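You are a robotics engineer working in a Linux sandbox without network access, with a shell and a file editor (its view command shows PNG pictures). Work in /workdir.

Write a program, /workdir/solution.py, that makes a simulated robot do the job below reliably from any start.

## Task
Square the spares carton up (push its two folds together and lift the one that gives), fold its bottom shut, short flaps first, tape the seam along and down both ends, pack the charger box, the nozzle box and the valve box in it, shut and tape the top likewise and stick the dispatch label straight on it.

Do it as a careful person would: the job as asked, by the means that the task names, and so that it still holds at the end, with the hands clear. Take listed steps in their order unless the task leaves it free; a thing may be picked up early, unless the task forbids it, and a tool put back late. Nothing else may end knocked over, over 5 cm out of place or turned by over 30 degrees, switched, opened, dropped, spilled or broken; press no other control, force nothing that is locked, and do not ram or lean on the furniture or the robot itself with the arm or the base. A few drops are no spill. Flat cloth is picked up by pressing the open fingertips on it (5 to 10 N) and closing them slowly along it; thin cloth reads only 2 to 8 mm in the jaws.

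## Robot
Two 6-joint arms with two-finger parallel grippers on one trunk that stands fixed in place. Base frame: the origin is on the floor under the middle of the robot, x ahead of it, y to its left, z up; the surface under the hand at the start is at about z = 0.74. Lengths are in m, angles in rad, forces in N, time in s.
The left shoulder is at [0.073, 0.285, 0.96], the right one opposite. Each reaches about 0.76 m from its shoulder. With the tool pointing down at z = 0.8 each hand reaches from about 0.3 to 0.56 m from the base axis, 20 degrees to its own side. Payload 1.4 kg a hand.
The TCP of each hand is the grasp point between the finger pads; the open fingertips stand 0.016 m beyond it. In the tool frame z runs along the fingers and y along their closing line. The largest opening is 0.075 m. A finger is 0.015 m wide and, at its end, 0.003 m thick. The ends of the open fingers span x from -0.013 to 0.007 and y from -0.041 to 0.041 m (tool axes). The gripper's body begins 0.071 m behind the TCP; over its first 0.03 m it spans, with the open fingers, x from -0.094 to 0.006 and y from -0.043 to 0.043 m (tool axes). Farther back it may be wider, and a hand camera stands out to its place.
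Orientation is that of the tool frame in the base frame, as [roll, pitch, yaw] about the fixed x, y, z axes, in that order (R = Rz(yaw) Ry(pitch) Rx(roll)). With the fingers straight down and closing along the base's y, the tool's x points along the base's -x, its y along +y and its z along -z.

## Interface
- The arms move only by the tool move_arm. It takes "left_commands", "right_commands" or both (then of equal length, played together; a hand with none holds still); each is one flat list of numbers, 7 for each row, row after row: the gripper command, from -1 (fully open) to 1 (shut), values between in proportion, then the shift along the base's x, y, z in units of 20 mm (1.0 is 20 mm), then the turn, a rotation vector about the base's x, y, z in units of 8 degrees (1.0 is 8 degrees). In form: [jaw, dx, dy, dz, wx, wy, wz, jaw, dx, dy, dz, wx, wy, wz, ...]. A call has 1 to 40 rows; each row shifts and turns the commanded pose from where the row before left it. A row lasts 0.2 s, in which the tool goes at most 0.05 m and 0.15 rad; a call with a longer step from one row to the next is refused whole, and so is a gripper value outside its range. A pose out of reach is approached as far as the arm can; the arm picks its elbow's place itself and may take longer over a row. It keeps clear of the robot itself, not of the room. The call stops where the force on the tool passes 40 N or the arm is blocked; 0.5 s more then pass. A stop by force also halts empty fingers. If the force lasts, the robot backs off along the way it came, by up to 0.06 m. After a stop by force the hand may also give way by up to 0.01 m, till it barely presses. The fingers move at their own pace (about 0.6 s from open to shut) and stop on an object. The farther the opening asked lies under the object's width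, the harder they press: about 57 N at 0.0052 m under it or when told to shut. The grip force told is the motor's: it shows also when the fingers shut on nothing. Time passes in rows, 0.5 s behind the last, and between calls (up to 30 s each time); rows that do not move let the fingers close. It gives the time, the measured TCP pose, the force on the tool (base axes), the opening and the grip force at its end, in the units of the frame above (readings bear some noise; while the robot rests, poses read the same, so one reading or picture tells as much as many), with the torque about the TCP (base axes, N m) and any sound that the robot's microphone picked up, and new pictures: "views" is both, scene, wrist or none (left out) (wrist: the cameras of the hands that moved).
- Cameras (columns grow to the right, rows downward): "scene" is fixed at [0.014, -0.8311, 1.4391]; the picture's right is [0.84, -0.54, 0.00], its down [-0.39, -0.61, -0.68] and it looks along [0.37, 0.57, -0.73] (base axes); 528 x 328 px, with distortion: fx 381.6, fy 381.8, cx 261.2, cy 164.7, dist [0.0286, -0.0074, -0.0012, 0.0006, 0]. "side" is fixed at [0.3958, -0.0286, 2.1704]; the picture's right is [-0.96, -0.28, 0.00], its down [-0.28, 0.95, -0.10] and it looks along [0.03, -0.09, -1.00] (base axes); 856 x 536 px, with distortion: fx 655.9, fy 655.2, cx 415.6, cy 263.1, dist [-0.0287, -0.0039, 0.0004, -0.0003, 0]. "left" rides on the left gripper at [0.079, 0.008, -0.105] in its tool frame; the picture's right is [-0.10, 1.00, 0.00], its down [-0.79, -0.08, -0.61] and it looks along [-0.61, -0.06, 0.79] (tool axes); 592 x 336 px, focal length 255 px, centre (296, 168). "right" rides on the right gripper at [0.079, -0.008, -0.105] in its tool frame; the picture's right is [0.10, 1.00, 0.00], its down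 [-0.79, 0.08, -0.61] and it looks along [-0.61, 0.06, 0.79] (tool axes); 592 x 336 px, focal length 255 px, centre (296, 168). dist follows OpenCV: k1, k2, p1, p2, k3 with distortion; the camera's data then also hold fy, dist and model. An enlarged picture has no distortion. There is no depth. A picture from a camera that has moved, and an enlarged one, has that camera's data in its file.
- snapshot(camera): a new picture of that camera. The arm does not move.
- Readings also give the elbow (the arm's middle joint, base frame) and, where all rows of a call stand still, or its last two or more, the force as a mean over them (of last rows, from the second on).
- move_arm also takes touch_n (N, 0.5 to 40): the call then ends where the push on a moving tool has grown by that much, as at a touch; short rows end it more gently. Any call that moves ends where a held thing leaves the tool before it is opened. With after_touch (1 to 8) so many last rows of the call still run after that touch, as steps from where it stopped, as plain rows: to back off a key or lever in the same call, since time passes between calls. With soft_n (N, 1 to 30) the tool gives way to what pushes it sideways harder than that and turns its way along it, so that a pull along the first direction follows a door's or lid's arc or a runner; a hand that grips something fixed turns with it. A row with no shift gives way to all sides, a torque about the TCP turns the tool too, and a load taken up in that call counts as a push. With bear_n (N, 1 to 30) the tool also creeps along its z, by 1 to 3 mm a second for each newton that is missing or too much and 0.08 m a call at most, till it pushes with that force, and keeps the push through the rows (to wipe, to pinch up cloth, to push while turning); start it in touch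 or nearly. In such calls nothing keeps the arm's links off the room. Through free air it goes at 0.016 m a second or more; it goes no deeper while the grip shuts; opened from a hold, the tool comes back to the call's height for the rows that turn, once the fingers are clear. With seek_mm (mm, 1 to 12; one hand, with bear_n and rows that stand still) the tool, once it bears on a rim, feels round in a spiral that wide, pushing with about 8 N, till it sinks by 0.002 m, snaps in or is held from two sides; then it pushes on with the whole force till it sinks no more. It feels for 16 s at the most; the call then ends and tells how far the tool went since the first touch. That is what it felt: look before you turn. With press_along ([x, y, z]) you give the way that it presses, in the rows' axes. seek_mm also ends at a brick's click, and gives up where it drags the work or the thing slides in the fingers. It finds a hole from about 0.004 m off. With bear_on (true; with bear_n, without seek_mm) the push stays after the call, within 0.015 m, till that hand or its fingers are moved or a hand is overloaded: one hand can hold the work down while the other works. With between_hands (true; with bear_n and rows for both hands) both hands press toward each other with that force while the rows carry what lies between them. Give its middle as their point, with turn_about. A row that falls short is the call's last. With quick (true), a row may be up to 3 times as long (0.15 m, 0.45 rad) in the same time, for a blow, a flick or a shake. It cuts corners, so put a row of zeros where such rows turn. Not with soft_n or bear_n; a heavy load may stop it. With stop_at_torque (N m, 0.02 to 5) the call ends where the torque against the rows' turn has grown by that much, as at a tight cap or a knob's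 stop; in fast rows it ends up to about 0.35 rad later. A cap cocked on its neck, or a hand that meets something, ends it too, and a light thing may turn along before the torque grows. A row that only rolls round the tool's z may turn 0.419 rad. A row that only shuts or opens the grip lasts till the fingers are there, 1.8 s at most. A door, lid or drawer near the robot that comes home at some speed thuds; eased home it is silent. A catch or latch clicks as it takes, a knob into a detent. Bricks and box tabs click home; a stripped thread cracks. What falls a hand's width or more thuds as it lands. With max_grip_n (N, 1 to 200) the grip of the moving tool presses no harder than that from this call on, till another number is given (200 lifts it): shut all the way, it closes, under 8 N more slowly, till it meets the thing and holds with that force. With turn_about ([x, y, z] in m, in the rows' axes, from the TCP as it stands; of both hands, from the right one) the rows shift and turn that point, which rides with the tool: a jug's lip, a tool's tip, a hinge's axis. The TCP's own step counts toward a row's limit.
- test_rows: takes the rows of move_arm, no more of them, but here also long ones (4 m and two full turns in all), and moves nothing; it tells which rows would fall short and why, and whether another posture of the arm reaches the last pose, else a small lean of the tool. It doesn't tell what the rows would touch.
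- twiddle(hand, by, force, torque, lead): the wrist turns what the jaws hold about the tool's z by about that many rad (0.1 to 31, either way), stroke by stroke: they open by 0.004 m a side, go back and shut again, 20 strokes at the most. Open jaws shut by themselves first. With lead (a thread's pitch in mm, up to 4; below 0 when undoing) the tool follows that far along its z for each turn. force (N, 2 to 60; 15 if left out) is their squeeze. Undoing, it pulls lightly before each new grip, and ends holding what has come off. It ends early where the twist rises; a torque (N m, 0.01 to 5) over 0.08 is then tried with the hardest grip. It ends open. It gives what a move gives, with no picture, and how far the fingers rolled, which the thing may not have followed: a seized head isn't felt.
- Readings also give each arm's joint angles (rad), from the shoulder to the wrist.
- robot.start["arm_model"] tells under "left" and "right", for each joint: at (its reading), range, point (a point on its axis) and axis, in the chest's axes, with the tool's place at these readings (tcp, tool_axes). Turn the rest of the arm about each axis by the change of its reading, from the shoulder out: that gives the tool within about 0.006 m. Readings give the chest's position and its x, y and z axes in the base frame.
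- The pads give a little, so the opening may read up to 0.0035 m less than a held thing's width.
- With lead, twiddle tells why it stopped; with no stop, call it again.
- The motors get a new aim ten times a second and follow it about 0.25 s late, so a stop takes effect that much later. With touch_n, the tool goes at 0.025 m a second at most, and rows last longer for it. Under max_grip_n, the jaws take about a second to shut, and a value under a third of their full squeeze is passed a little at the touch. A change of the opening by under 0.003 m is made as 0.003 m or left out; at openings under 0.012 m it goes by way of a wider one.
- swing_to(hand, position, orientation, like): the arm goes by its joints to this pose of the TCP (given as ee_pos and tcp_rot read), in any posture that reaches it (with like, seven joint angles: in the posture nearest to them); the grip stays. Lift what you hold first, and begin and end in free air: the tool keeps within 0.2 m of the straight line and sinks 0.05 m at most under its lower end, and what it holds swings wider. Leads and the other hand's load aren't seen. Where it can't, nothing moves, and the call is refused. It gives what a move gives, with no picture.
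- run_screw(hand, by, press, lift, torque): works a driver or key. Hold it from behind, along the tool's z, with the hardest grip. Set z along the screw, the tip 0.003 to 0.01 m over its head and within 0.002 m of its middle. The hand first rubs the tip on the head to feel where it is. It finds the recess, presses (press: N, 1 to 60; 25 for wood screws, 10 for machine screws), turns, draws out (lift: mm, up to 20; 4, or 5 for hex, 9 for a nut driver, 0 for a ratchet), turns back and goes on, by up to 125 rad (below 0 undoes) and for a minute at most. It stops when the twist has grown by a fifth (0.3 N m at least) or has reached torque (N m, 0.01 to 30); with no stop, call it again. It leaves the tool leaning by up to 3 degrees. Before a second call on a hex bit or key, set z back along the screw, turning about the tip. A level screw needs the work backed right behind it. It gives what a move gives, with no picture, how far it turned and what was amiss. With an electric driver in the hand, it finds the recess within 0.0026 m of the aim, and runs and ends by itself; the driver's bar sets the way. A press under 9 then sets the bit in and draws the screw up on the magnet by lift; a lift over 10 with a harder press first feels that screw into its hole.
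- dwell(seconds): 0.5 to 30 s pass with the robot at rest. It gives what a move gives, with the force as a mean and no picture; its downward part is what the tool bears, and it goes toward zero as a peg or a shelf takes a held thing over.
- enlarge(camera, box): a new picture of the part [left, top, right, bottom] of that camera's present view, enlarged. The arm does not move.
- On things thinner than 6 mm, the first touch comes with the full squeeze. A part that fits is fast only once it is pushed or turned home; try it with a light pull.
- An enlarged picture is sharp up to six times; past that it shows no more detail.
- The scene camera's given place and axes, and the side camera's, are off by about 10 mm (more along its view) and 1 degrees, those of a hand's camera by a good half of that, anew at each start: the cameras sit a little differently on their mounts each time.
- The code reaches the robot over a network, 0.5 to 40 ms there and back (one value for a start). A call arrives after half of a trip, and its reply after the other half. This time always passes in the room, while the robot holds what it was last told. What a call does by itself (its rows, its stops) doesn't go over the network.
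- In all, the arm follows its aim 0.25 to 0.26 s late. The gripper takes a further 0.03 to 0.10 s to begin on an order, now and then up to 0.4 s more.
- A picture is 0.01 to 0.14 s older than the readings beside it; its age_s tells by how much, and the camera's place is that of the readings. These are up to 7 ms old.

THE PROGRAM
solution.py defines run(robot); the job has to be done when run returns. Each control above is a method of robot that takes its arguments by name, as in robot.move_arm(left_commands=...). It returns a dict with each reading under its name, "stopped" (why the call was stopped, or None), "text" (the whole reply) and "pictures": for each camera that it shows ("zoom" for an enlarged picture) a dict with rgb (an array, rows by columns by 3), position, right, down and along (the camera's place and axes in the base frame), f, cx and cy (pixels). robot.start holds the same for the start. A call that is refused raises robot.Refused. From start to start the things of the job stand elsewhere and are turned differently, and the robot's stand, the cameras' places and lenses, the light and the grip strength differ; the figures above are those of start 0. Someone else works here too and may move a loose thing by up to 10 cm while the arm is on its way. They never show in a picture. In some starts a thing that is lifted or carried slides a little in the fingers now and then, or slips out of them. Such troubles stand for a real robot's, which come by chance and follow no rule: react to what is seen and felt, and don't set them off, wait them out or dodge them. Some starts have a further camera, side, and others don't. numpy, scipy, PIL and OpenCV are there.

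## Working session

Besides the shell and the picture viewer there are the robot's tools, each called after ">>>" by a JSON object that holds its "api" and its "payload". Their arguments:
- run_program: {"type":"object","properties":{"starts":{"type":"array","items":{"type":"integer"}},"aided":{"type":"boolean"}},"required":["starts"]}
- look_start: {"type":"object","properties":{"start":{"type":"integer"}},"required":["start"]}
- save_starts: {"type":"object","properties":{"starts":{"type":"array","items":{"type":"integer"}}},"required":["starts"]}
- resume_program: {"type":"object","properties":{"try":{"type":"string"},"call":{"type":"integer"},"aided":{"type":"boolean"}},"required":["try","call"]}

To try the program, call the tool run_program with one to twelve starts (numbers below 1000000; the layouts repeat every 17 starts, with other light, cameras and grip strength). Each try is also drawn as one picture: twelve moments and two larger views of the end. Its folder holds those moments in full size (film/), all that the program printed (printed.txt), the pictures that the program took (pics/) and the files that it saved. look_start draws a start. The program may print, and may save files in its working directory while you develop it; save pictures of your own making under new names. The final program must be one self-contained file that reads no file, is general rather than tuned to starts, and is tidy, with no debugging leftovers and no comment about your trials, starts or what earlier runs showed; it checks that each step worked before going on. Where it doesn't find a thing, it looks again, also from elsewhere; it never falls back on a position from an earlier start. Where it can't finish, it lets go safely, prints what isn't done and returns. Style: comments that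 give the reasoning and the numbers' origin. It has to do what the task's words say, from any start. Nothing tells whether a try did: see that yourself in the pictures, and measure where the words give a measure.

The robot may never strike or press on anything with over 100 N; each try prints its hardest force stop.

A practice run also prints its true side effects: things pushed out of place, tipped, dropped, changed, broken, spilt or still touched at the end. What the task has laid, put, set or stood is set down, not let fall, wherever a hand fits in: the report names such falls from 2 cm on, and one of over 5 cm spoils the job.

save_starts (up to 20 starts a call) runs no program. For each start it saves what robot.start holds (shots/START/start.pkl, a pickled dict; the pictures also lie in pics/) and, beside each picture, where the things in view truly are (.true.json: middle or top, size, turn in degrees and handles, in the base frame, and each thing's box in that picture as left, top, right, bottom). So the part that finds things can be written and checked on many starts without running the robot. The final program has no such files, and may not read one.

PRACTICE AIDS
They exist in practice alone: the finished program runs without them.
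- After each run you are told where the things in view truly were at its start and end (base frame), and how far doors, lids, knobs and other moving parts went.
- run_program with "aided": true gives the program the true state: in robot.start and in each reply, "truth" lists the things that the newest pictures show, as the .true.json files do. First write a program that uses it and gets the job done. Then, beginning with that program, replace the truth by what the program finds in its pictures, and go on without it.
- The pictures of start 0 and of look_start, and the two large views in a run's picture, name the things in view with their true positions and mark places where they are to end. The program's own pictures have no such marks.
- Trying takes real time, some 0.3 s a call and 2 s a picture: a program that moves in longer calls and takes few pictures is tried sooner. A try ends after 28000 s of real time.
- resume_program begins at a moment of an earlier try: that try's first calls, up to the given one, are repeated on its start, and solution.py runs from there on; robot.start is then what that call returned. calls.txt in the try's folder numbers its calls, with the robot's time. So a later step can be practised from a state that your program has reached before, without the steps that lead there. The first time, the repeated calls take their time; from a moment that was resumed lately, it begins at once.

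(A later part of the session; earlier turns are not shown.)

View /workdir/runs/098_start18/film.png

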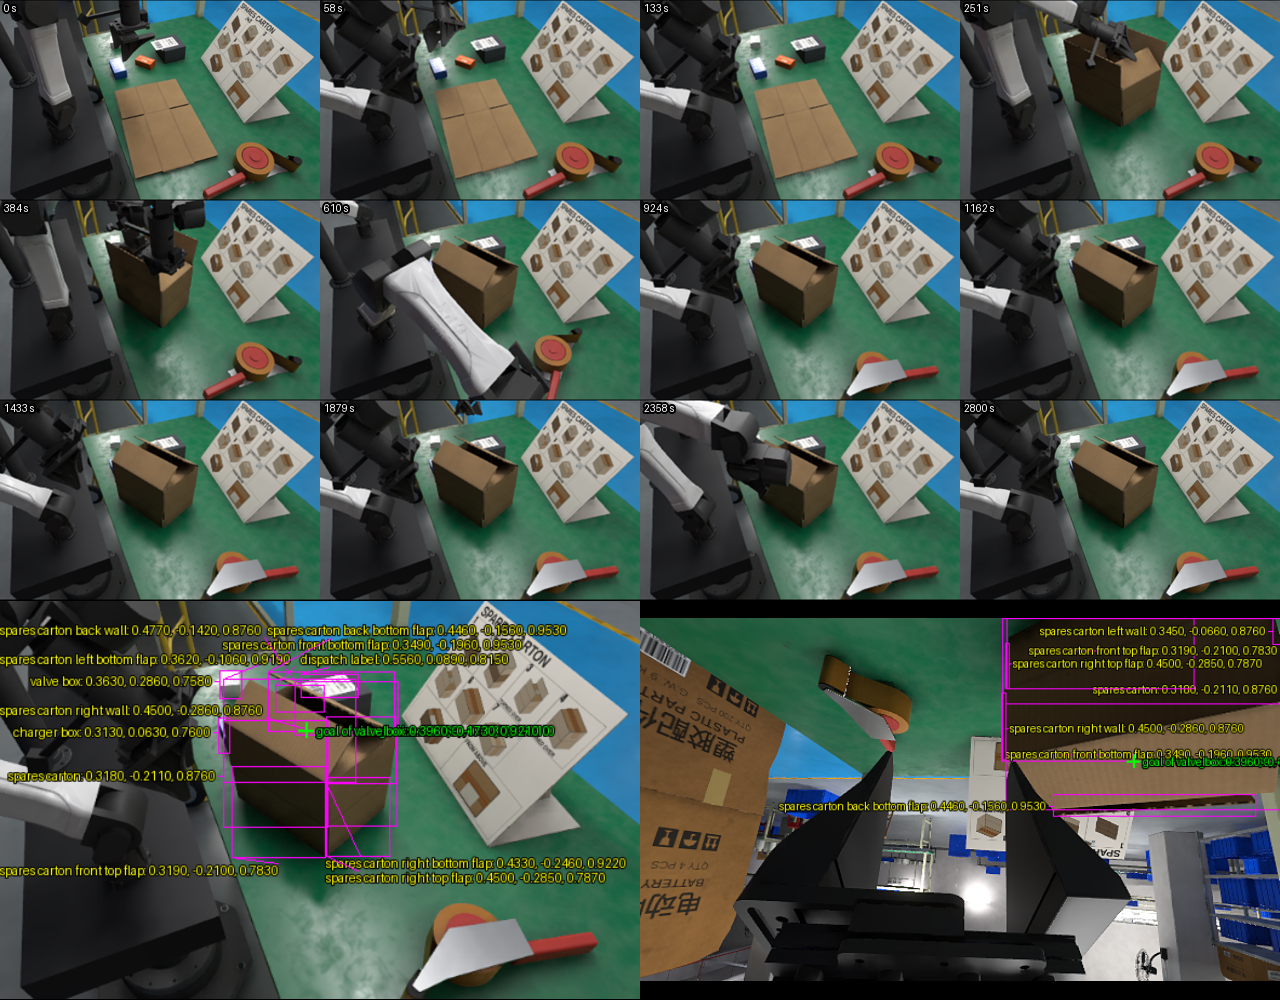

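```bash
cd /workdir; cat src/k_falls.py src/h_tape.py
```

```text
# ---------------------------------------------------------------------------------------------
# Setting right what has fallen onto a wrong face
# ---------------------------------------------------------------------------------------------

FLIPPED = 3                                         # the gun's rest on its other side
FLIPPING_PLACE = dict(x=0.42, y=-0.64, yaw=-135)    # lying so, the right arm can roll it toward the robot


class Righter(Labeller):
    """Gives a fallen thing one quarter turn at a time, till it lies as it should."""

    def push_gun_over(self):
        """A gun that stands on edge is half as wide as its roll is high, so a push near the top tips it without sliding."""
        def ways(R):
            origin, axes = lying_gun(self.things["gun"])
            top = origin + axes @ ROLL + Z * (ROLL_RADIUS - 0.014)
            return [tip_at(top + axes[:, 2] * along + Z * up, R, 0) for along, up in ((-0.06, 0.06), (-0.06, 0), (0.035, 0), (0.035, 0.06))]

        options = [(tilt / 100, pointing(toward, tilt, roll)) for toward in range(-90, 61, 30) for tilt in (10, 25, 40, 55) for roll in range(0, 360, 45)]
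        (R,), ease = self.choose(lambda R: self.comfort("right", ways(R)[:2], "gun", touched=obstacle("gun", self.things["gun"])) / 2
                                 + self.comfort("right", ways(R), "gun") / 2, options)
        self.note("push over", R[:, 2], ease, truth=False)
        self.require(ease, "push the gun over")
        self.travel("right", ways(R)[0])
        self.rig.move(speed=0.04, right=ways(R)[1:])

    def roll_over(self, name):
        """Grip a box or the flipped gun from above, slide it to where there is room, roll it over its lower edge
        to 14 degrees beyond its balance, and let go. Gives whether there was room for that."""
        def poses(shift, way_round):
            origin, axes = resting(name, dict(first, **moved(first, shift)))
            toward = axes @ next_down * way_round
            edge = origin - Z * height + toward * next_height
            rolls = [turn(np.cross(Z, toward), angle) for angle in (*np.linspace(0, np.degrees(np.arctan2(next_height, height)) + 14, 4), 90)]
            return [(edge + R @ (origin - edge), R @ axes) for R in rolls]

        def ways(grasp, aside, course):
            origin, axes = resting(name, first)
            pick = Way(origin + axes @ grasp["at"], axes @ turn(np.cross(down, across), aside) @ grasp["tool"], width + 0.03)
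            return [pick.back(0.06), pick] + [holding(grasp, *pose, width + 0.014) for pose in poses(*course)[:-1]]

        def score(hand, grasp, aside, course):
            path = ways(grasp, aside, course)
            ease = min(self.comfort(hand, part, name) for part in (path[:2], path[2:]))
            if ease < -1:
                return ease
            now, *later = (origin + outline @ axes.T for origin, axes in [resting(name, first)] + poses(*course))
            return min(ease, (self.room(np.vstack(later), name) - min(self.room(now, name), 0.015)) / 0.015 + 0.7, self.on_table(later[-1]).min() / 0.03)

        first = self.things[name]
        (down, height), (next_down, next_height) = RESTS[name][first["rest"]], RESTS[name][name == "gun"]
        across = np.round(next_down)
        if name == "gun":
            hands, outline, ways_round, width = ["right"], GUN_SPHERES[:, :3], (1,), 2 * HANDLE.half[1]
            grips = [(vec(-0.055, 0.0175, 0), frame(down * cos(slant) + X * sin(slant), X)) for slant in (-12, 0)]
        else:
            hands, outline, ways_round, width = HANDS, SIGNS * BOXES[name][0] / 2, (1, -1), 2 * next_height
            ahead = np.cross(down, across)
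            grips = [(-down * (height - 0.01), frame(down * cos(slant) + ahead * sin(slant), ahead * facing)) for facing in (1, -1) for slant in range(-40, 41, 20)]
        picks = [(abs(aside) / 60, hand, new_grasp(*grip), aside) for hand in hands for grip in grips for aside in (0, -15, 15)]
        picks = sorted(picks, key=lambda pick: pick[0] - self.comfort(pick[1], ways(*pick[2:], (np.zeros(3), 1))[:2], name))[:6]
        courses = product(product((-0.06, 0, 0.06), (-0.08, 0, 0.08), range(-90, 91, 30)), ways_round)
        (hand, *plan), ease = self.choose(score, [(cost + 3 * np.hypot(*course[0][:2]) + abs(course[0][2]) / 300, *pick, course)
                                                  for course in courses for cost, *pick in picks])
        self.note("roll over", name, first["rest"], hand, plan[1:], ease, truth=False)
        self.note_why(hand, ways(*plan), name)
        if ease < (-0.2 if name == "gun" else -0.7):
            return False
        self.park(self.other(hand).name)
        self.travel(hand, ways(*plan)[0])
        stray = self.glance(name, hand)
        first = self.things[name]
        _, pick, *path = (way.shifted(stray) for way in ways(*plan))
        self.rig.move(speed=0.05, **{hand: pick})
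        if abs(self.rig.grip(hand, 0, 200 if name == "gun" else BOX_GRIP) - width) > 0.012:
            raise Trouble(f"the {name} was missed")
        self.things[name] = dict(first, **dict(zip("xy", poses(*plan[-1])[-1][0])))
        self.rig.move(speed=0.05, swivel=20, wait=0.4, **{hand: [way.shifted(0, 0) for way in path]})
        self.rig.grip(hand, path[-1].jaw)
        self.rig.move(speed=0.04, **{hand: [path[-1].back(0.05), path[-1].back(0.05).shifted(Z * 0.07)]})
        return True

    def set_right(self, name):
        self.refresh(name)
        rest = self.things[name].get("rest")
        self.fallen.add(name)
        if name == "gun" and rest:
            self.park("left")
            if rest != FLIPPED:
                self.push_gun_over()
            elif not self.roll_over(name):
                self.shift_gun(FLIPPING_PLACE)
            self.gun_left = None
        elif rest and not self.roll_over(name):
            raise Trouble(f"there is no room to turn the {name} over")
        self.refresh(name)


# ---------------------------------------------------------------------------------------------
# Taping
# ---------------------------------------------------------------------------------------------

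GUN_MIDDLE, GUN_WEIGHT = vec(0.015, 0, 0), 5.4
# For taping the gun is held near its middle, with the camera toward the nose; only so can the wrist take it over both ends.
TAPING = new_grasp(vec(-0.049, 0.0175, 0.002), np.eye(3))
# For sliding it over the table, the hand is rather the other way round, and may lean to reach farther: (cost, place on the handle, tool axes).
SHIFTING = [(abs(aside) / 30 + abs(slant - 25) / 60 + 4 * abs(along + 0.08) + 0.4 * (facing > 0), vec(along, 0.0175, 0),
             turn(X, aside) @ frame(vec(sin(slant), 0, cos(slant)), X * facing))
            for along in (-0.06, -0.08, -0.11, -0.135) for slant in (-45, -30, -15, 0, 15, 25, 35) for aside in range(-20, 21, 10) for facing in (-1, 1)]
# The roller's way from the right end over the top to the left end. Each station gives its middle's place (to the left of the
# top's middle, and above it), the gun's lean (0: nose down, 90: nose back along the seam), and the push (to the left, down).
# Tape sticks where the roller presses with 3 N. At 35 degrees back from a face, the blade cuts it.
END = LENGTH / 2 + BOARD + ROLLER_RADIUS
BEFORE = (-END - 0.03, -0.05, -12, 0, 0)
UP_THE_END = [(-END, -0.05, -12, 1, 0), (-END, -0.05, -12, 6.5, 0), (-END, -0.03, -9, 6.5, 0), (-END, -0.018, -5, 6, 0), (-END, -0.009, -2, 6, 0),
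              (-END, -0.009, -2, 0.5, 0), (-END, 0.02, 2, 0, 0), (-0.114, 0.02, 5, 0, 0), (-0.114, 0.012, 5, 0, 1),
              *[(s, 0.012, 8, 0, 7.5) for s in (-0.114, -0.09, -0.06)]]
DOWN_THE_END = [*[(s, 0.012, lean, 0, 7.5) for s, lean in ((-0.03, 8), (-0.01, 18), (0.01, 28), (0.03, 38), (0.05, 47), (0.07, 55), (0.09, 62), (0.102, 66), (0.111, 68))],
                (0.111, 0.012, 68, 0, 0.5), (END + 0.006, 0.016, 70, 0, 0), (END + 0.006, -0.008, 70, 0, 0), (END, -0.008, 70, -1, 0), (END, -0.008, 70, -6.5, 0),
                (END, -0.03, 67, -6.5, 0), (END, -0.057, 64, -6.5, 0)]
CUTTING = [(END, -0.057, lean, -4, 0) for lean in (55, 47, 41, 35)]


class Taper(Folder):
    """Works the tape gun with the right hand."""

    def carry_gun(self, grasp):
        arm, (origin, axes) = self.arms["right"], held(grasp)
        self.grasp = grasp
        arm.cargo = np.c_[origin + GUN_SPHERES[:, :3] @ axes.T, GUN_SPHERES[:, 3]]
        arm.weight, arm.weight_at, arm.point = GUN_WEIGHT, origin + axes @ GUN_MIDDLE, origin + axes @ ROLLER

    def station(self, along, height, lean, ahead, down):
        carton = self.carton
        axes = turn(carton.w, -lean) @ np.column_stack([-Z, -carton.u, carton.w])
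        return holding(self.grasp, carton.top - carton.u * along + Z * height - axes @ ROLLER, axes, 0, -carton.u * ahead - Z * down)

    def gun_ease(self, grasp, values):
        origin, axes = lying_gun(values)
        way = holding(grasp, origin, axes, 0.06)
        return self.comfort("right", [way.back(0.07), way], "gun", touched=[Block(origin + axes @ ROLL, axes, (0.1, 0.1, 0.05))])

    def keep_home(self):
        """The gun belongs where it lay before the robot touched it; if someone else has moved it since, that place moves along."""
        now = self.things["gun"]
        self.gun_home, self.gun_left = moved(self.gun_home or now, apart(self.gun_left or now, now)), now

    def grip_gun(self, grasp):
        def way(distance):
            return holding(grasp, *lying_gun(self.things["gun"]), 0.06).back(distance)

        self.travel("right", way(0.07))
        self.glance("gun", "right")
        self.keep_home()
        self.gun_left = None
        self.rig.move(speed=0.06, right=way(0.03))
        self.rig.trim("right")
        self.rig.move(speed=0.05, right=way(0))
        if not 0.017 < self.rig.grip("right", 0) < 0.027:
            raise Trouble("the gun's handle was missed")

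    def leave_gun(self, values):
        arm = self.arms["right"]
        arm.let_go()
        self.things["gun"], self.taken = values, None
        self.rig.move(right=arm.here())
        self.rig.grip("right", 0.06)
        self.rig.move(right=arm.here().back(0.07))
        self.refresh("gun")
        self.keep_home()

    def shift_gun(self, goal):
        """Slide the gun over the table to another place, or as far toward it as one grasp allows."""
        def toward(share):
            return dict(self.things["gun"], **moved(self.things["gun"], share * apart(self.things["gun"], goal)))

        over = turn(X, 180 * bool(self.things["gun"].get("rest")))      # it may have fallen onto its other side
        grasps = [(cost, new_grasp(at + over @ Z * 0.002, over @ tool)) for cost, at, tool in SHIFTING]
        (grasp, share), ease = self.choose(lambda grasp, share: min(self.gun_ease(grasp, toward(part)) for part in (0, share / 2, share)),
                                           [(cost + 2.5 * (1 - share), grasp, share) for cost, grasp in grasps for share in (1, 0.6, 0.35)])
        self.note("shifting", grasp["at"][0], grasp["tool"][:, 2], share, ease, truth=False)
        self.require(ease, "shift the gun")
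        self.grip_gun(grasp)
        self.rig.move(speed=0.06, swivel=20, right=[holding(grasp, *lying_gun(toward(part * share))) for part in (0.33, 0.67, 1)])
        self.leave_gun(toward(share))

    def gun_place(self, sideways):
        """The nearest place, by one of these steps to the left, from which the gun can be taken for taping; and how well."""
        def score(goal):
            sweep = [b.corners() for f in (0.5, 1) for b in obstacle("gun", moved(first, f * apart(first, goal)))]
            return min(self.gun_ease(TAPING, goal), self.room(np.vstack(sweep), "gun") / 0.03, (self.on_table(vec(goal["x"], goal["y"])) - 0.1) / 0.05)

        first = self.things["gun"]
        (goal,), ease = self.choose(score, [(2 * np.hypot(dx, dy) + abs(twist) / 150, moved(first, (dx, dy, twist)))
                                            for dx in (0, -0.04, -0.08, -0.12) for dy in sideways for twist in range(-20, 61, 10)])
        self.note("shift gun", np.array([goal[k] - first[k] for k in NEAR_SPREAD]), ease, truth=False)
        return goal, ease

    def clear_gun(self):
        """The gun goes to 0.66 m on the right: clear of the flat carton and a hand, and still well on the table."""
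        step = -0.66 - self.things["gun"]["y"]
        if step < -0.03:
            self.shift_gun(self.gun_place([step])[0])
        return step < -0.03

    def ready_gun(self):
        """Where the wrist cannot roll or reach as far as the taping grip needs, the gun is first shifted on the table."""
        self.park("left")
        self.refresh("gun")
        for enough in (0.3, 0, -0.2, -0.4):
            if self.things["gun"].get("rest"):
                raise Trouble("the gun has fallen over")
            if self.gun_ease(TAPING, self.things["gun"]) < enough:
                goal, ease = self.gun_place((-0.04, 0, 0.04))
                self.shift_gun(goal if ease > 0 or not self.gun_home else self.gun_home)

    def tidy_gun(self):
        """Slide the gun back to where it belongs."""
        self.refresh("gun")
        self.keep_home()
        off = apart(self.things["gun"], self.gun_home)
        self.gun_tidy = norm(off[:2]) < 0.02 and abs(off[2]) < 10
        if not self.gun_tidy:
            self.shift_gun(self.gun_home)

    def take_gun(self):
        self.grip_gun(TAPING)
        self.taken = "gun", "right", self.things.pop("gun"), None
        self.carry_gun(TAPING)
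        self.rig.move(speed=0.06, right=self.arms["right"].here().shifted(Z * 0.07))
        self.check_gun()

    def see_gun(self):
        self.carry_gun(self.see_held("right", self.grasp, gun_parts))

    def check_gun(self):
        """The wrist has 15 degrees to spare for a gun that has turned in the jaws; beyond that it has to be taken anew."""
        self.see_gun()
        if norm(self.grasp["turned"]) > np.radians(15) or norm(self.grasp["slid"]) > 0.025:
            raise Trouble("the gun has slipped in the jaws")

    def return_gun(self):
        origin, axes = lying_gun(self.taken[2])
        self.travel("right", holding(self.grasp, origin + Z * 0.07, axes))
        self.see_gun()
        self.rig.move(speed=0.06, right=holding(self.grasp, origin + Z * 0.012, axes))
        self.rig.trim("right")
        self.rig.move(speed=0.03, right=holding(self.grasp, origin - Z * 0.003, axes))
        self.leave_gun(self.taken[2])

    def steady(self, push):
        """The left hand's push on the top against the roller's. The empty carton slides at 1.3 N and pivots about a fingertip that stands
        beside the seam; it holds best if that fingertip takes most of the roller's push and leans toward the seam, which spreads the load."""
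        left, sideways = self.arms["left"], push * vec(1, 1, 0)
        aside = self.carton.w * ((left.tip() - self.carton.top) @ self.carton.w)
        return left.bearable(-0.8 * sideways - 4 * norm(sideways) * aside - Z * (10 if self.packed else 10 + 0.8 * norm(sideways)))

    def roll(self, stations):
        """Take the roller through stations, while the left hand steadies the carton.
        Where the roller begins to press, it shows how far the face lies from where it was thought; the later stations allow for that.
        Friction and the tape's pull hold the roller back, so its aim is moved on by as much as it stays behind."""
        (left, right), lead, strayed = self.arms.values(), np.zeros(3), 0
        for station in stations:
            way, known = self.station(*station), self.felt_off
            free = np.array([d for d, force in zip((self.carton.u, Z), station[3:]) if not force])
            doubt = 0.002 if norm(right.push) > 5 else 0.012        # a face that gives way later on is the carton sliding
            lead = lead @ free.T @ free
            for _ in range(4):
                self.rig.move(speed=0.04, swivel=20, right=Way(way.p + self.felt_off + lead, way.R, 0, right.bearable(way.push)),
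                              left=left.here(push=self.steady(way.push)))
                miss = right.miss() + lead
                face = unit(way.push) * (miss @ unit(way.push)) if norm(way.push) > 5 else np.zeros(3)
                off = self.felt_off + face - known
                self.felt_off = known + off / max(norm(off) / doubt, 1)
                if max(norm(free @ miss), norm(face)) < 0.004:
                    break
                lead = np.clip(lead - 0.7 * miss @ free.T @ free, -0.025, 0.025)
            self.note(" .", np.array(station), *[np.round(vec(-self.carton.u @ m, self.carton.w @ m, m[2]) * 1e3) for m in (miss, self.felt_off)], _, truth=False)
            strayed = (strayed + 1) * (norm(miss) > 0.025)          # a roller that drops over the edge is back at the next station
            if strayed > 1 or norm(left.miss()) > 0.03 or not right.holds():
                raise Trouble("the roller is off its way")

    def feel_top(self):
        """The height of the top for the laden hand, by a touch with the roller beside the seam."""
        right, way = self.arms["right"], self.station(-0.095, 0.012, 0, 0, 0).shifted(-0.06 * self.carton.w)
        self.travel("right", way.shifted(Z * 0.04))
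        self.check_gun()
        way = self.station(-0.095, 0.012, 0, 0, 0).shifted(-0.06 * self.carton.w)
        self.rig.move(speed=0.05, right=[way, Way(way.p, way.R, 0, -5 * Z)], wait=0.2)
        self.felt_off = Z * np.clip(right.miss()[2], -0.015, 0.015)
        self.note("top", self.felt_off, truth=False)
        self.rig.move(right=[way, way.shifted(Z * 0.04)])

    def anchor(self, ways):
        """The left hand's shut fingertips on the far flap, out of the way of the gun as the right hand takes these waypoints."""
        carton = self.carton

        def way(place, R):
            return tip_at(carton.top + carton.axes @ vec(*place, 0.004), R, 0, -7 * Z)

        options = [(cost + extra, place, R) for cost, R in hand_options(carton.yaw - 33, 58, -30, (10, 8, 15))
                   for extra, place in ((0, (-0.07, 0.062)), (0.1, (-0.095, 0.062)), (0.25, (-0.098, 0.072)))]
        best, _ = self.choose(lambda *o: self.comfort("left", [way(*o)] * len(ways), "carton", touched=carton.blocks(), beside=ways), options)
        self.note("anchor", best[0], wrap(bearing(best[1][:, 2]) - carton.yaw), _, truth=False)
        return way(*best)

    def step_aside(self, anchor):
        """Move the left hand from the seam to its anchor. The right hand's camera is about to come over it, so it draws back as it lifts.
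        The anchor is only 20 mm from the top's edges, so the aim is mended if the fingertip lands or slides half as far off."""
        left, aim = self.arms["left"], anchor
        self.rig.move(left=[left.here(), left.here().shifted(0.025 * (Z - self.carton.u)), anchor.shifted(Z * 0.03)])
        for _ in range(3):
            self.rig.move(left=aim.shifted(Z * 0.012))
            self.rig.trim("left")
            self.rig.move(speed=0.05, wait=0.2, left=[aim.shifted(0), aim])
            off = left.miss() + aim.p - anchor.p
            self.note("anchored", off)
            if norm(off[:2]) < 0.01 and off[2] > -0.015:
                break
            aim = Way(aim.p - off * vec(0.8, 0.8, 0), aim.R, 0, aim.push)

    def tape(self):
        """Tape the seam in one stroke: up the right end, along the top and down the left end."""
        left, right = self.arms.values()
        self.straighten(11 if self.carton.sealed else 7)
        self.ready_gun()
        try:
            self.carry_gun(TAPING)      # for planning only
            self.hold_shut(self.station(*DOWN_THE_END[0]))
        finally:
            right.let_go()
        self.take_gun()
        self.feel_top()
        self.travel("right", self.station(*BEFORE))
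        self.check_gun()
        self.rig.move(right=self.station(*BEFORE))
        self.rig.trim("right")
        self.roll(UP_THE_END)
        self.note("up")
        self.step_aside(self.anchor([self.station(*s) for s in DOWN_THE_END + CUTTING]))
        self.felt_off *= Z
        self.roll(DOWN_THE_END)
        self.rig.heard = ""
        for station in CUTTING:
            if "snap" not in self.rig.heard:
                self.roll([station])
        self.rig.move(speed=0.06, right=[right.here(), right.here().shifted(-0.025 * self.carton.u)])
        self.rig.move(left=[left.here(), left.here().shifted(Z * 0.05)])
        self.note("taped")
        self.park("left")
        self.return_gun()

    def tape_seen(self, views):
        """How much redder than the card beside it the seam looks at best: at points along the top, and down each end.
        It is NaN where no view shows it."""
        carton = self.carton
        spots = [(carton.top + carton.u * s, Z) for s in np.arange(-0.11, 0.111, 0.01)] \
            + [(carton.top + side * carton.u * (LENGTH / 2 + BOARD) - Z * depth, side * carton.u) for side in (-1, 1) for depth in (0.015, 0.025, 0.035)]
        points, normals = map(np.array, zip(*spots))
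        best = np.full(len(points), np.nan)
        for view in views:
            view.screens = self.blocks("carton")
            redness = cv2.GaussianBlur(np.log((view.rgb[..., 0] + 10.0) / (view.rgb[..., 2] + 10.0)), (0, 0), 1)
            for side in (-1, 1):
                pairs = points[:, None] + vec(0.008, 0.05)[:, None] * side * carton.w
                seen = view.sees(pairs).all(1) & ((unit(view.pose()[0] - points) * normals).sum(1) > 0.25)
                best = np.fmax(best, np.where(seen, sample(redness, view.project(pairs)) @ vec(1, -1), np.nan))
        return best

    def is_taped(self):
        """Whether the long flaps are down, and tape shows all along the seam and 35 mm down both ends."""
        views = []
        for count in (1, 3):
            for hand, arm in self.arms.items():
                outward = self.carton.u * arm.side
                views += self.zooms(self.carton.centre, 0.25) + self.look(hand, self.carton.centre + outward * 0.1, 0.3, count, (25, 40, 55), outward)
            self.refit("carton", views)
            redder = self.tape_seen(views)
            self.note("tape", " ".join("%.0f" % (10 * v) for v in redder), truth=False)
            if (redder > 0.18).all():       # tape gives 0.3 to 0.7, bare card under 0.1
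                break
        return not (redder <= 0.18).any() and min(self.carton.values[name] for name in LONGS) > 80

    def seal(self):
        """Tape the seam; if that leaves a gap, the next strip will go over this one."""
        self.tape()
        if not self.is_taped():
            raise Trouble("the tape has gaps")
        self.taped += 1
```

```bash
cd /workdir; cat src/d_things.py; sed -n 130,168p runs/098_start18/log.txt | cut -c1-220
```

```text
# ---------------------------------------------------------------------------------------------
# The things of the job, with their sizes as measured
# ---------------------------------------------------------------------------------------------

LENGTH, WIDTH, BOARD, FLAP = 0.24, 0.17, 0.0035, 0.086      # inside length and width of the carton
SHORT_WALL, LONG_WALL = 0.093, 0.101                        # the long flaps hinge one board higher
FLAT = 2.2                                                  # the shear of the carton as it comes, in degrees
SHORTS, LONGS = ("left end", "right end"), ("near", "far")
FLAPS = SHORTS + LONGS


class Carton:
    """The carton from its values: x, y, yaw, shear (the angle at its left fold) and the upper flaps' angles.

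    u runs along its length to the robot's right, w across it away from the robot. It is either "lying" on a long
    wall, with the end that will be the upper one toward the robot, or stands on its other end, which may be "sealed".
    Own axes: u, across, and along the tube toward the upper flaps. Flaps stand at 0 and are shut at 90."""

    def __init__(self, values):
        self.values = values
        self.yaw, self.shear, self.lying, self.sealed = (values[key] for key in ("yaw", "shear", "lying", "sealed"))
        self.foot = LONG_WALL / 2 + (BOARD / 2 if self.sealed else FLAP)        # from the middle to the end that it stands on
        self.u = heading(self.yaw)
        self.w = np.cross(Z, self.u)
        if self.lying:
            self.axes, height = np.column_stack([self.u, Z, -self.w]), BOARD + WIDTH / 2 * sin(self.shear)
        else:
            self.axes, height = np.column_stack([self.u, self.w, Z]), self.foot
        self.centre = vec(values["x"], values["y"], TABLE + height)
        self.top = self.centre + Z * (LONG_WALL + BOARD) / 2        # the middle of the shut top

    def wall(self, name):
        """A wall's middle, its direction along, its inward normal, its length and its height."""
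        u, v, n = self.axes.T
        slant = u * cos(self.shear) + v * sin(self.shear)
        sign = -1 if name in FLAPS[::2] else 1
        if name in SHORTS:
            inward = -sign * np.cross(slant, n)
            return self.centre + sign * u * LENGTH / 2 - inward * BOARD / 2, slant, inward, WIDTH, SHORT_WALL
        return self.centre + sign * (slant * WIDTH / 2 + v * BOARD / 2), u, -sign * v, LENGTH, LONG_WALL

    def flap(self, name, angle=None, end=1):
        """A flap's hinge, its direction from the hinge to its edge, and the normal along which it is folded."""
        middle, _, inward, _, height = self.wall(name)
        n, a = self.axes[:, 2] * end, self.values[name] if angle is None else angle
        return middle + n * height / 2, n * cos(a) + inward * sin(a), inward * cos(a) - n * sin(a)

    def blocks(self, *without):
        """Its walls and flaps, but for these upper flaps."""
        blocks = []
        for name in FLAPS:
            middle, along, inward, length, height = self.wall(name)
            blocks.append(Block(middle, np.column_stack([along, self.axes[:, 2], inward]), (length, height, BOARD)))
            for end, angle in ((1, None), (-1, 90 * self.sealed))[name in without:]:
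                hinge, out, normal = self.flap(name, angle, end)
                blocks.append(Block(hinge + out * FLAP / 2, np.column_stack([along, out, normal]), (length - 0.004, FLAP, BOARD)))
        return blocks

    def points(self):
        """Points 3 cm apart all over its boards."""
        return np.vstack([block.spheres(0.02)[:, :3] for block in self.blocks()] + [block.corners() for block in self.blocks()])

    def but(self, **changes):
        return Carton(dict(self.values, **changes))

    def sheared(self, shear):
        """The carton at another shear, its near wall staying where it is."""
        x, y, _ = self.centre + self.wall("near")[0] - self.but(shear=shear).wall("near")[0]
        return self.but(x=x, y=y, shear=shear)


def carton_model(values):
    return [(block.corners(), "card") for block in Carton(values).blocks()]


def flat_carton(x, y, yaw):
    return dict(dict.fromkeys(FLAPS, 0.0), x=x, y=y, yaw=yaw, shear=FLAT, lying=True, sealed=False)


def apart(first, last):
    return vec(last["x"] - first["x"], last["y"] - first["y"], wrap(last["yaw"] - first["yaw"]))


def moved(values, by):
    return dict(x=values["x"] + by[0], y=values["y"] + by[1], yaw=values["yaw"] + by[2])


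def placed(values, offset, size):
    """A block that stands on the table, offset (along, across) from the place in values."""
    axes = turn(Z, values["yaw"])
    return Block(vec(values["x"], values["y"], TABLE + size[2] / 2) + axes @ vec(*offset, 0), axes, size)


def top_face(block):
    return block.corners()[np.argsort(block.corners()[:, 2])[4:]]


BOXES = {"charger box": ((0.105, 0.055, 0.040), "blue"), "nozzle box": ((0.085, 0.045, 0.032), "orange"),
         "valve box": ((0.070, 0.050, 0.036), "white")}
LABEL, FEEDER, FEEDER_BACK = (0.114, 0.076), (0.118, 0.120, 0.075), 0.026   # the label's yaw points from its barcode to the feeder's back
LEAFLET = vec(0.193, 0.42, 0.265)                                           # a tent, its yaw from its front to its back


def box_parts(name, centre, axes):
    size, paint = BOXES[name]
    block = Block(centre, axes, size)
    # A white box's sides look dark in the shade, so only its top counts as white.
    return [(top_face(block) if paint == "white" else block.corners(), paint)]


def box_block(values):
    return Block(*resting(values["name"], values), BOXES[values["name"]][0])


def box_model(values):
    block = box_block(values)
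    return [(block.corners(), "thing")] + box_parts(values["name"], block.centre, block.axes)


def feeder_model(values):
    return [(placed(values, (FEEDER_BACK, 0), FEEDER).corners(), "thing"), (top_face(placed(values, (0, 0), (*LABEL, FEEDER[2]))), "white"),
            (top_face(placed(values, (0, 0), (*LABEL, FEEDER[2]))), "thing")]


def leaflet_front(values):
    depth, width, height = LEAFLET
    axes = turn(Z, values["yaw"]) @ turn(Y, np.degrees(np.arctan2(depth / 2, height)))
    return Block(placed(values, (-depth / 4, 0), LEAFLET).centre, axes, (0.002, width, np.hypot(depth / 2, height)))


def leaflet_model(values):
    return [(leaflet_front(values).corners(), "white")]


# The tape gun's own axes: forward along the handle, toward the side that leads when taping, and along the roll.
# It lies on the table with the third pointing down.
HANDLE = Block((-0.095, 0.0175, 0), np.eye(3), (0.126, 0.022, 0.027))
ROLL, ROLL_RADIUS, HUB_RADIUS, GUN_HALF = vec(0.031, -0.007, 0), 0.054, 0.036, 0.029
ROLLER, ROLLER_RADIUS = vec(0.136, 0.053, 0), 0.012
CIRCLE = np.array([heading(a) for a in range(0, 360, 15)])
GUN_SPHERES = np.vstack([beads((-0.148, 0.0175, 0), (-0.04, 0.0175, 0), 0.017, 0.017, 7),
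                         [[*(ROLL + 0.03 * c + Z * z), 0.025] for c in CIRCLE[::3] for z in (-0.006, 0.006)],
                         beads(ROLLER - Z * 0.018, ROLLER + Z * 0.018, 0.012, 0.012, 3),
                         beads((0.11, 0.035, -0.015), (0.11, 0.035, 0.015), 0.015, 0.015, 2), [[-0.04, -0.022, 0.018, 0.016]]])


def gun_parts(origin, axes):
    """The handle, the roll, and the hub that shows on one face of the roll."""
    parts = [(HANDLE.corners(), "red"), (np.vstack([ROLL + ROLL_RADIUS * CIRCLE + Z * z for z in (-0.025, 0.025)]), "roll"),
             (ROLL + HUB_RADIUS * CIRCLE - Z * 0.025, "red")]
    return [(origin + corners @ axes.T, paint) for corners, paint in parts]


# The ways in which a loose thing can rest: which of its own directions points down, and how high its origin then lies.
# The first is the proper one. After a fall, the gun may stand on its roll, on its roller, or lie on its other side.
RESTS = {"gun": [(Z, GUN_HALF), (-heading(69.3), 0.05), (heading(97.1), 0.048), (-Z, GUN_HALF)],
         **{name: [(-axis, size @ axis / 2) for axis in (Z, Y, X)] for name, (size, _) in BOXES.items()}}


def resting(name, values):
    """A loose thing's origin and axes. What it rests on may be raised above the table."""
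    down, height = RESTS[name][values.get("rest", 0)]
    return vec(values["x"], values["y"], TABLE + values.get("raised", 0) + height), frame(-Z, heading(values["yaw"])) @ frame(down, Z if down[0] == -1 else X).T


def lying_gun(values):
    return resting("gun", values)


def gun_model(values):
    return gun_parts(*lying_gun(values))


MODELS = dict(dict.fromkeys(BOXES, box_model), feeder=feeder_model, leaflet=leaflet_model, gun=gun_model, carton=carton_model)


def obstacle(name, values):
    """The blocks that the arms have to keep clear of."""
    if name == "carton":
        return Carton(values).blocks()
    if name == "leaflet":
        return [leaflet_front(values), placed(values, (LEAFLET[0] / 4, 0), LEAFLET * vec(0.5, 1, 1))]
    if name == "feeder":
        return [placed(values, (FEEDER_BACK, 0), FEEDER), Block(vec(values["x"], values["y"], TABLE + FEEDER[2]), turn(Z, values["yaw"]), (*LABEL, 0.002))]
    if name == "gun":
        origin, axes = lying_gun(values)
        return [Block(origin + axes @ centre, axes, size) for centre, size in
                ((HANDLE.centre, (0.126, 0.024, 0.032)), ((0.02, -0.007, 0), (0.135, 0.11, 0.058)), ((0.115, 0.04, 0), (0.07, 0.05, 0.058)))]
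    return [box_block(values)]

[428 561s]  . | sh 88 b 96,92,90,90 t 0,-,1.1,1.3 wall(0.317,-0.211,0.876) yaw -65 tilt 90 | l miss[-3  9 -9] felt[ 1 -2 -7] r miss[-2 -4 -8] felt[-1  0  0]
[434 569s] see_carton carton left end 94 right end 94 near 52 far 54 x 0.395 y -0.176 yaw -64 shear 88 (0.57 203) | sh 88 b 96,92,52,53 t 0,-,1.1,1.3 wall(0.317,-0.211,0.876) yaw -65 tilt 90
[434 569s] DONE shut 0 |  |
[441 583s] refresh gun x 0.532 y -0.570 yaw 3 (0.87 177) | gun 4,1,1(0.87 177)
[441 583s] shift gun [-0.04  0.04 40.  ] 1.0 |  |
[441 583s] shifting -0.08 [0.423 0.    0.906] 1 1.0 |  |
[445 589s] glance gun x 0.533 y -0.570 yaw 2 (0.83 177) | gun 5,0,0(0.83 177)
[459 610s] refresh gun x 0.499 y -0.540 yaw 43 (0.78 268) | gun 0,4,1(0.78 268)
[459 610s] plan hold 8/29 0.739 |  |
[463 616s] glance carton left end 94 right end 92 near 53 far 53 x 0.394 y -0.177 yaw -65 shear 88 (0.94 295) | sh 88 b 96,92,52,53 t 0,-,1.1,1.3 wall(0.317,-0.211,0.876) yaw -65 tilt 90
[466 619s]  . | sh 88 b 96,92,53,53 t 0,-,1.1,1.3 | l miss[-2  7 -3] felt[ 0 -1 -1]
[470 622s]  . | sh 88 b 96,92,64,64 t 0,-,1.1,1.7 | l miss[-5 11 -7] felt[ 0 -1 -1]
[472 623s]  . | sh 88 b 96,92,69,68 t 0,-,1.1,1.7 | l miss[-5 10 -2] felt[ 1 -2 -4]
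[474 624s]  . | sh 88 b 96,92,77,76 t 0,0,1.1,1.7 | l miss[-5 10 -1] felt[ 1 -2 -6]
[476 625s]  . | sh 88 b 96,92,88,87 t 0,0,1.1,1.7 | l miss[-5 10 -5] felt[ 1 -1 -8]
[479 625s] glance carton left end 94 right end 92 near 89 far 90 x 0.395 y -0.177 yaw -65 shear 87 (0.86 227) | sh 88 b 96,92,88,87 t 0,-,1.1,1.7 wall(0.318,-0.211,0.876) yaw -65 tilt 90
[483 631s] glance gun x 0.501 y -0.541 yaw 43 (0.83 170) | gun 1,4,1(0.83 170)
[491 638s] held slid [ 1. -1.  2.] turned [ 1.  0. -1.] (0.54 142) | vs truth [5. 7. 0.]
[495 645s] held slid [ 3. -1. -1.] turned [ 1.  1. -1.] (0.11 25) | vs truth [-3.  4. -8.]
[496 648s] top [-0.    -0.    -0.003] |  | l miss[-5 10 -7] felt[ 0 -1 -8] r miss[ 1 -1 -3] felt[-2 -1 -4]
[502 653s] held slid [ 4. -1. -2.] turned [-0.  0. -2.] (0.27 66) | vs truth [-4.  5. -9.]
[506 658s]    ['heard: thud']
[506 658s] trouble: a move was stopped: stopped in row 1 (right hand): the held thing left the tool; the commanded pose is now the measured one ['tape:2273', 'roll:2204', 'move:451', 'play:406']
[521 687s] see_carton carton left end 94 right end 94 near 54 far 54 x 0.394 y -0.176 yaw -64 shear 88 (0.77 368) | sh 88 b 96,92,54,53 t 0,1.2,1.2,- wall(0.318,-0.211,0.876) yaw -64 tilt 90
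[527 697s] refresh charger box x 0.308 y 0.063 yaw -91 (0.95 180) | cha -5,0,0(0.95 180)
[527 697s] refresh nozzle box x 0.439 y 0.062 yaw -52 (0.77 129) | noz -6,1,0(0.77 129)
[527 697s] refresh valve box x 0.358 y 0.287 yaw -104 (0.88 59) | val -5,1,-0(0.88 59)
[538 714s] find gun r0 0.499,-0.616,171 (0.34 49); r1 0.524,-0.601,167 (0.14 23); r2 0.515,-0.593,164 (0.27 47); r3 0.513,-0.579,169 (0.41 86); | truth [0.522, -0.582, 0.767] 168.0 176
[538 714s] RECOVERED
[544 728s] refresh gun x 0.516 y -0.579 yaw 170 rest 3 (0.33 94) | gun -5,2,2(0.33 94)
[544 728s] roll over gun 3 right [-15, ((0, 0, 60), 1)] -4.09 |  |
[544 728s]     J3 0.20 reach -0.025 self 55 | J3 0.20 reach -0.033 table 37 | J4 0.17 reach -0.029 table 46 | J6 0.81 table 51 | J6 0.75 table 38 | J6 0.52 carto -20
[544 728s] shifting -0.06 [-0.5   -0.    -0.866] 1 0.333 |  |
[548 739s] glance gun NOT FOUND | gun -5,2,2(0.33 94)
[548 739s] trouble: the gun is not where it was ['set_right:2875', 'shift_gun:2118', 'grip_gun:2088', 'glance:1333']
[561 767s] see_carton carton left end 94 right end 95 near 54 far 53 x 0.394 y -0.176 yaw -64 shear 88 (0.78 373) | sh 88 b 96,92,54,53 t 0,1.2,1.2,- wall(0.318,-0.211,0.876) yaw -64 tilt 90
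[567 774s] refresh charger box x 0.307 y 0.062 yaw -91 (0.95 181) | cha -5,0,0(0.95 181)
[567 774s] refresh nozzle box x 0.439 y 0.062 yaw -52 (0.77 129) | noz -6,1,-0(0.77 129)
[567 774s] refresh valve box x 0.357 y 0.288 yaw -104 (0.86 62) | val -5,1,0(0.86 62)
```

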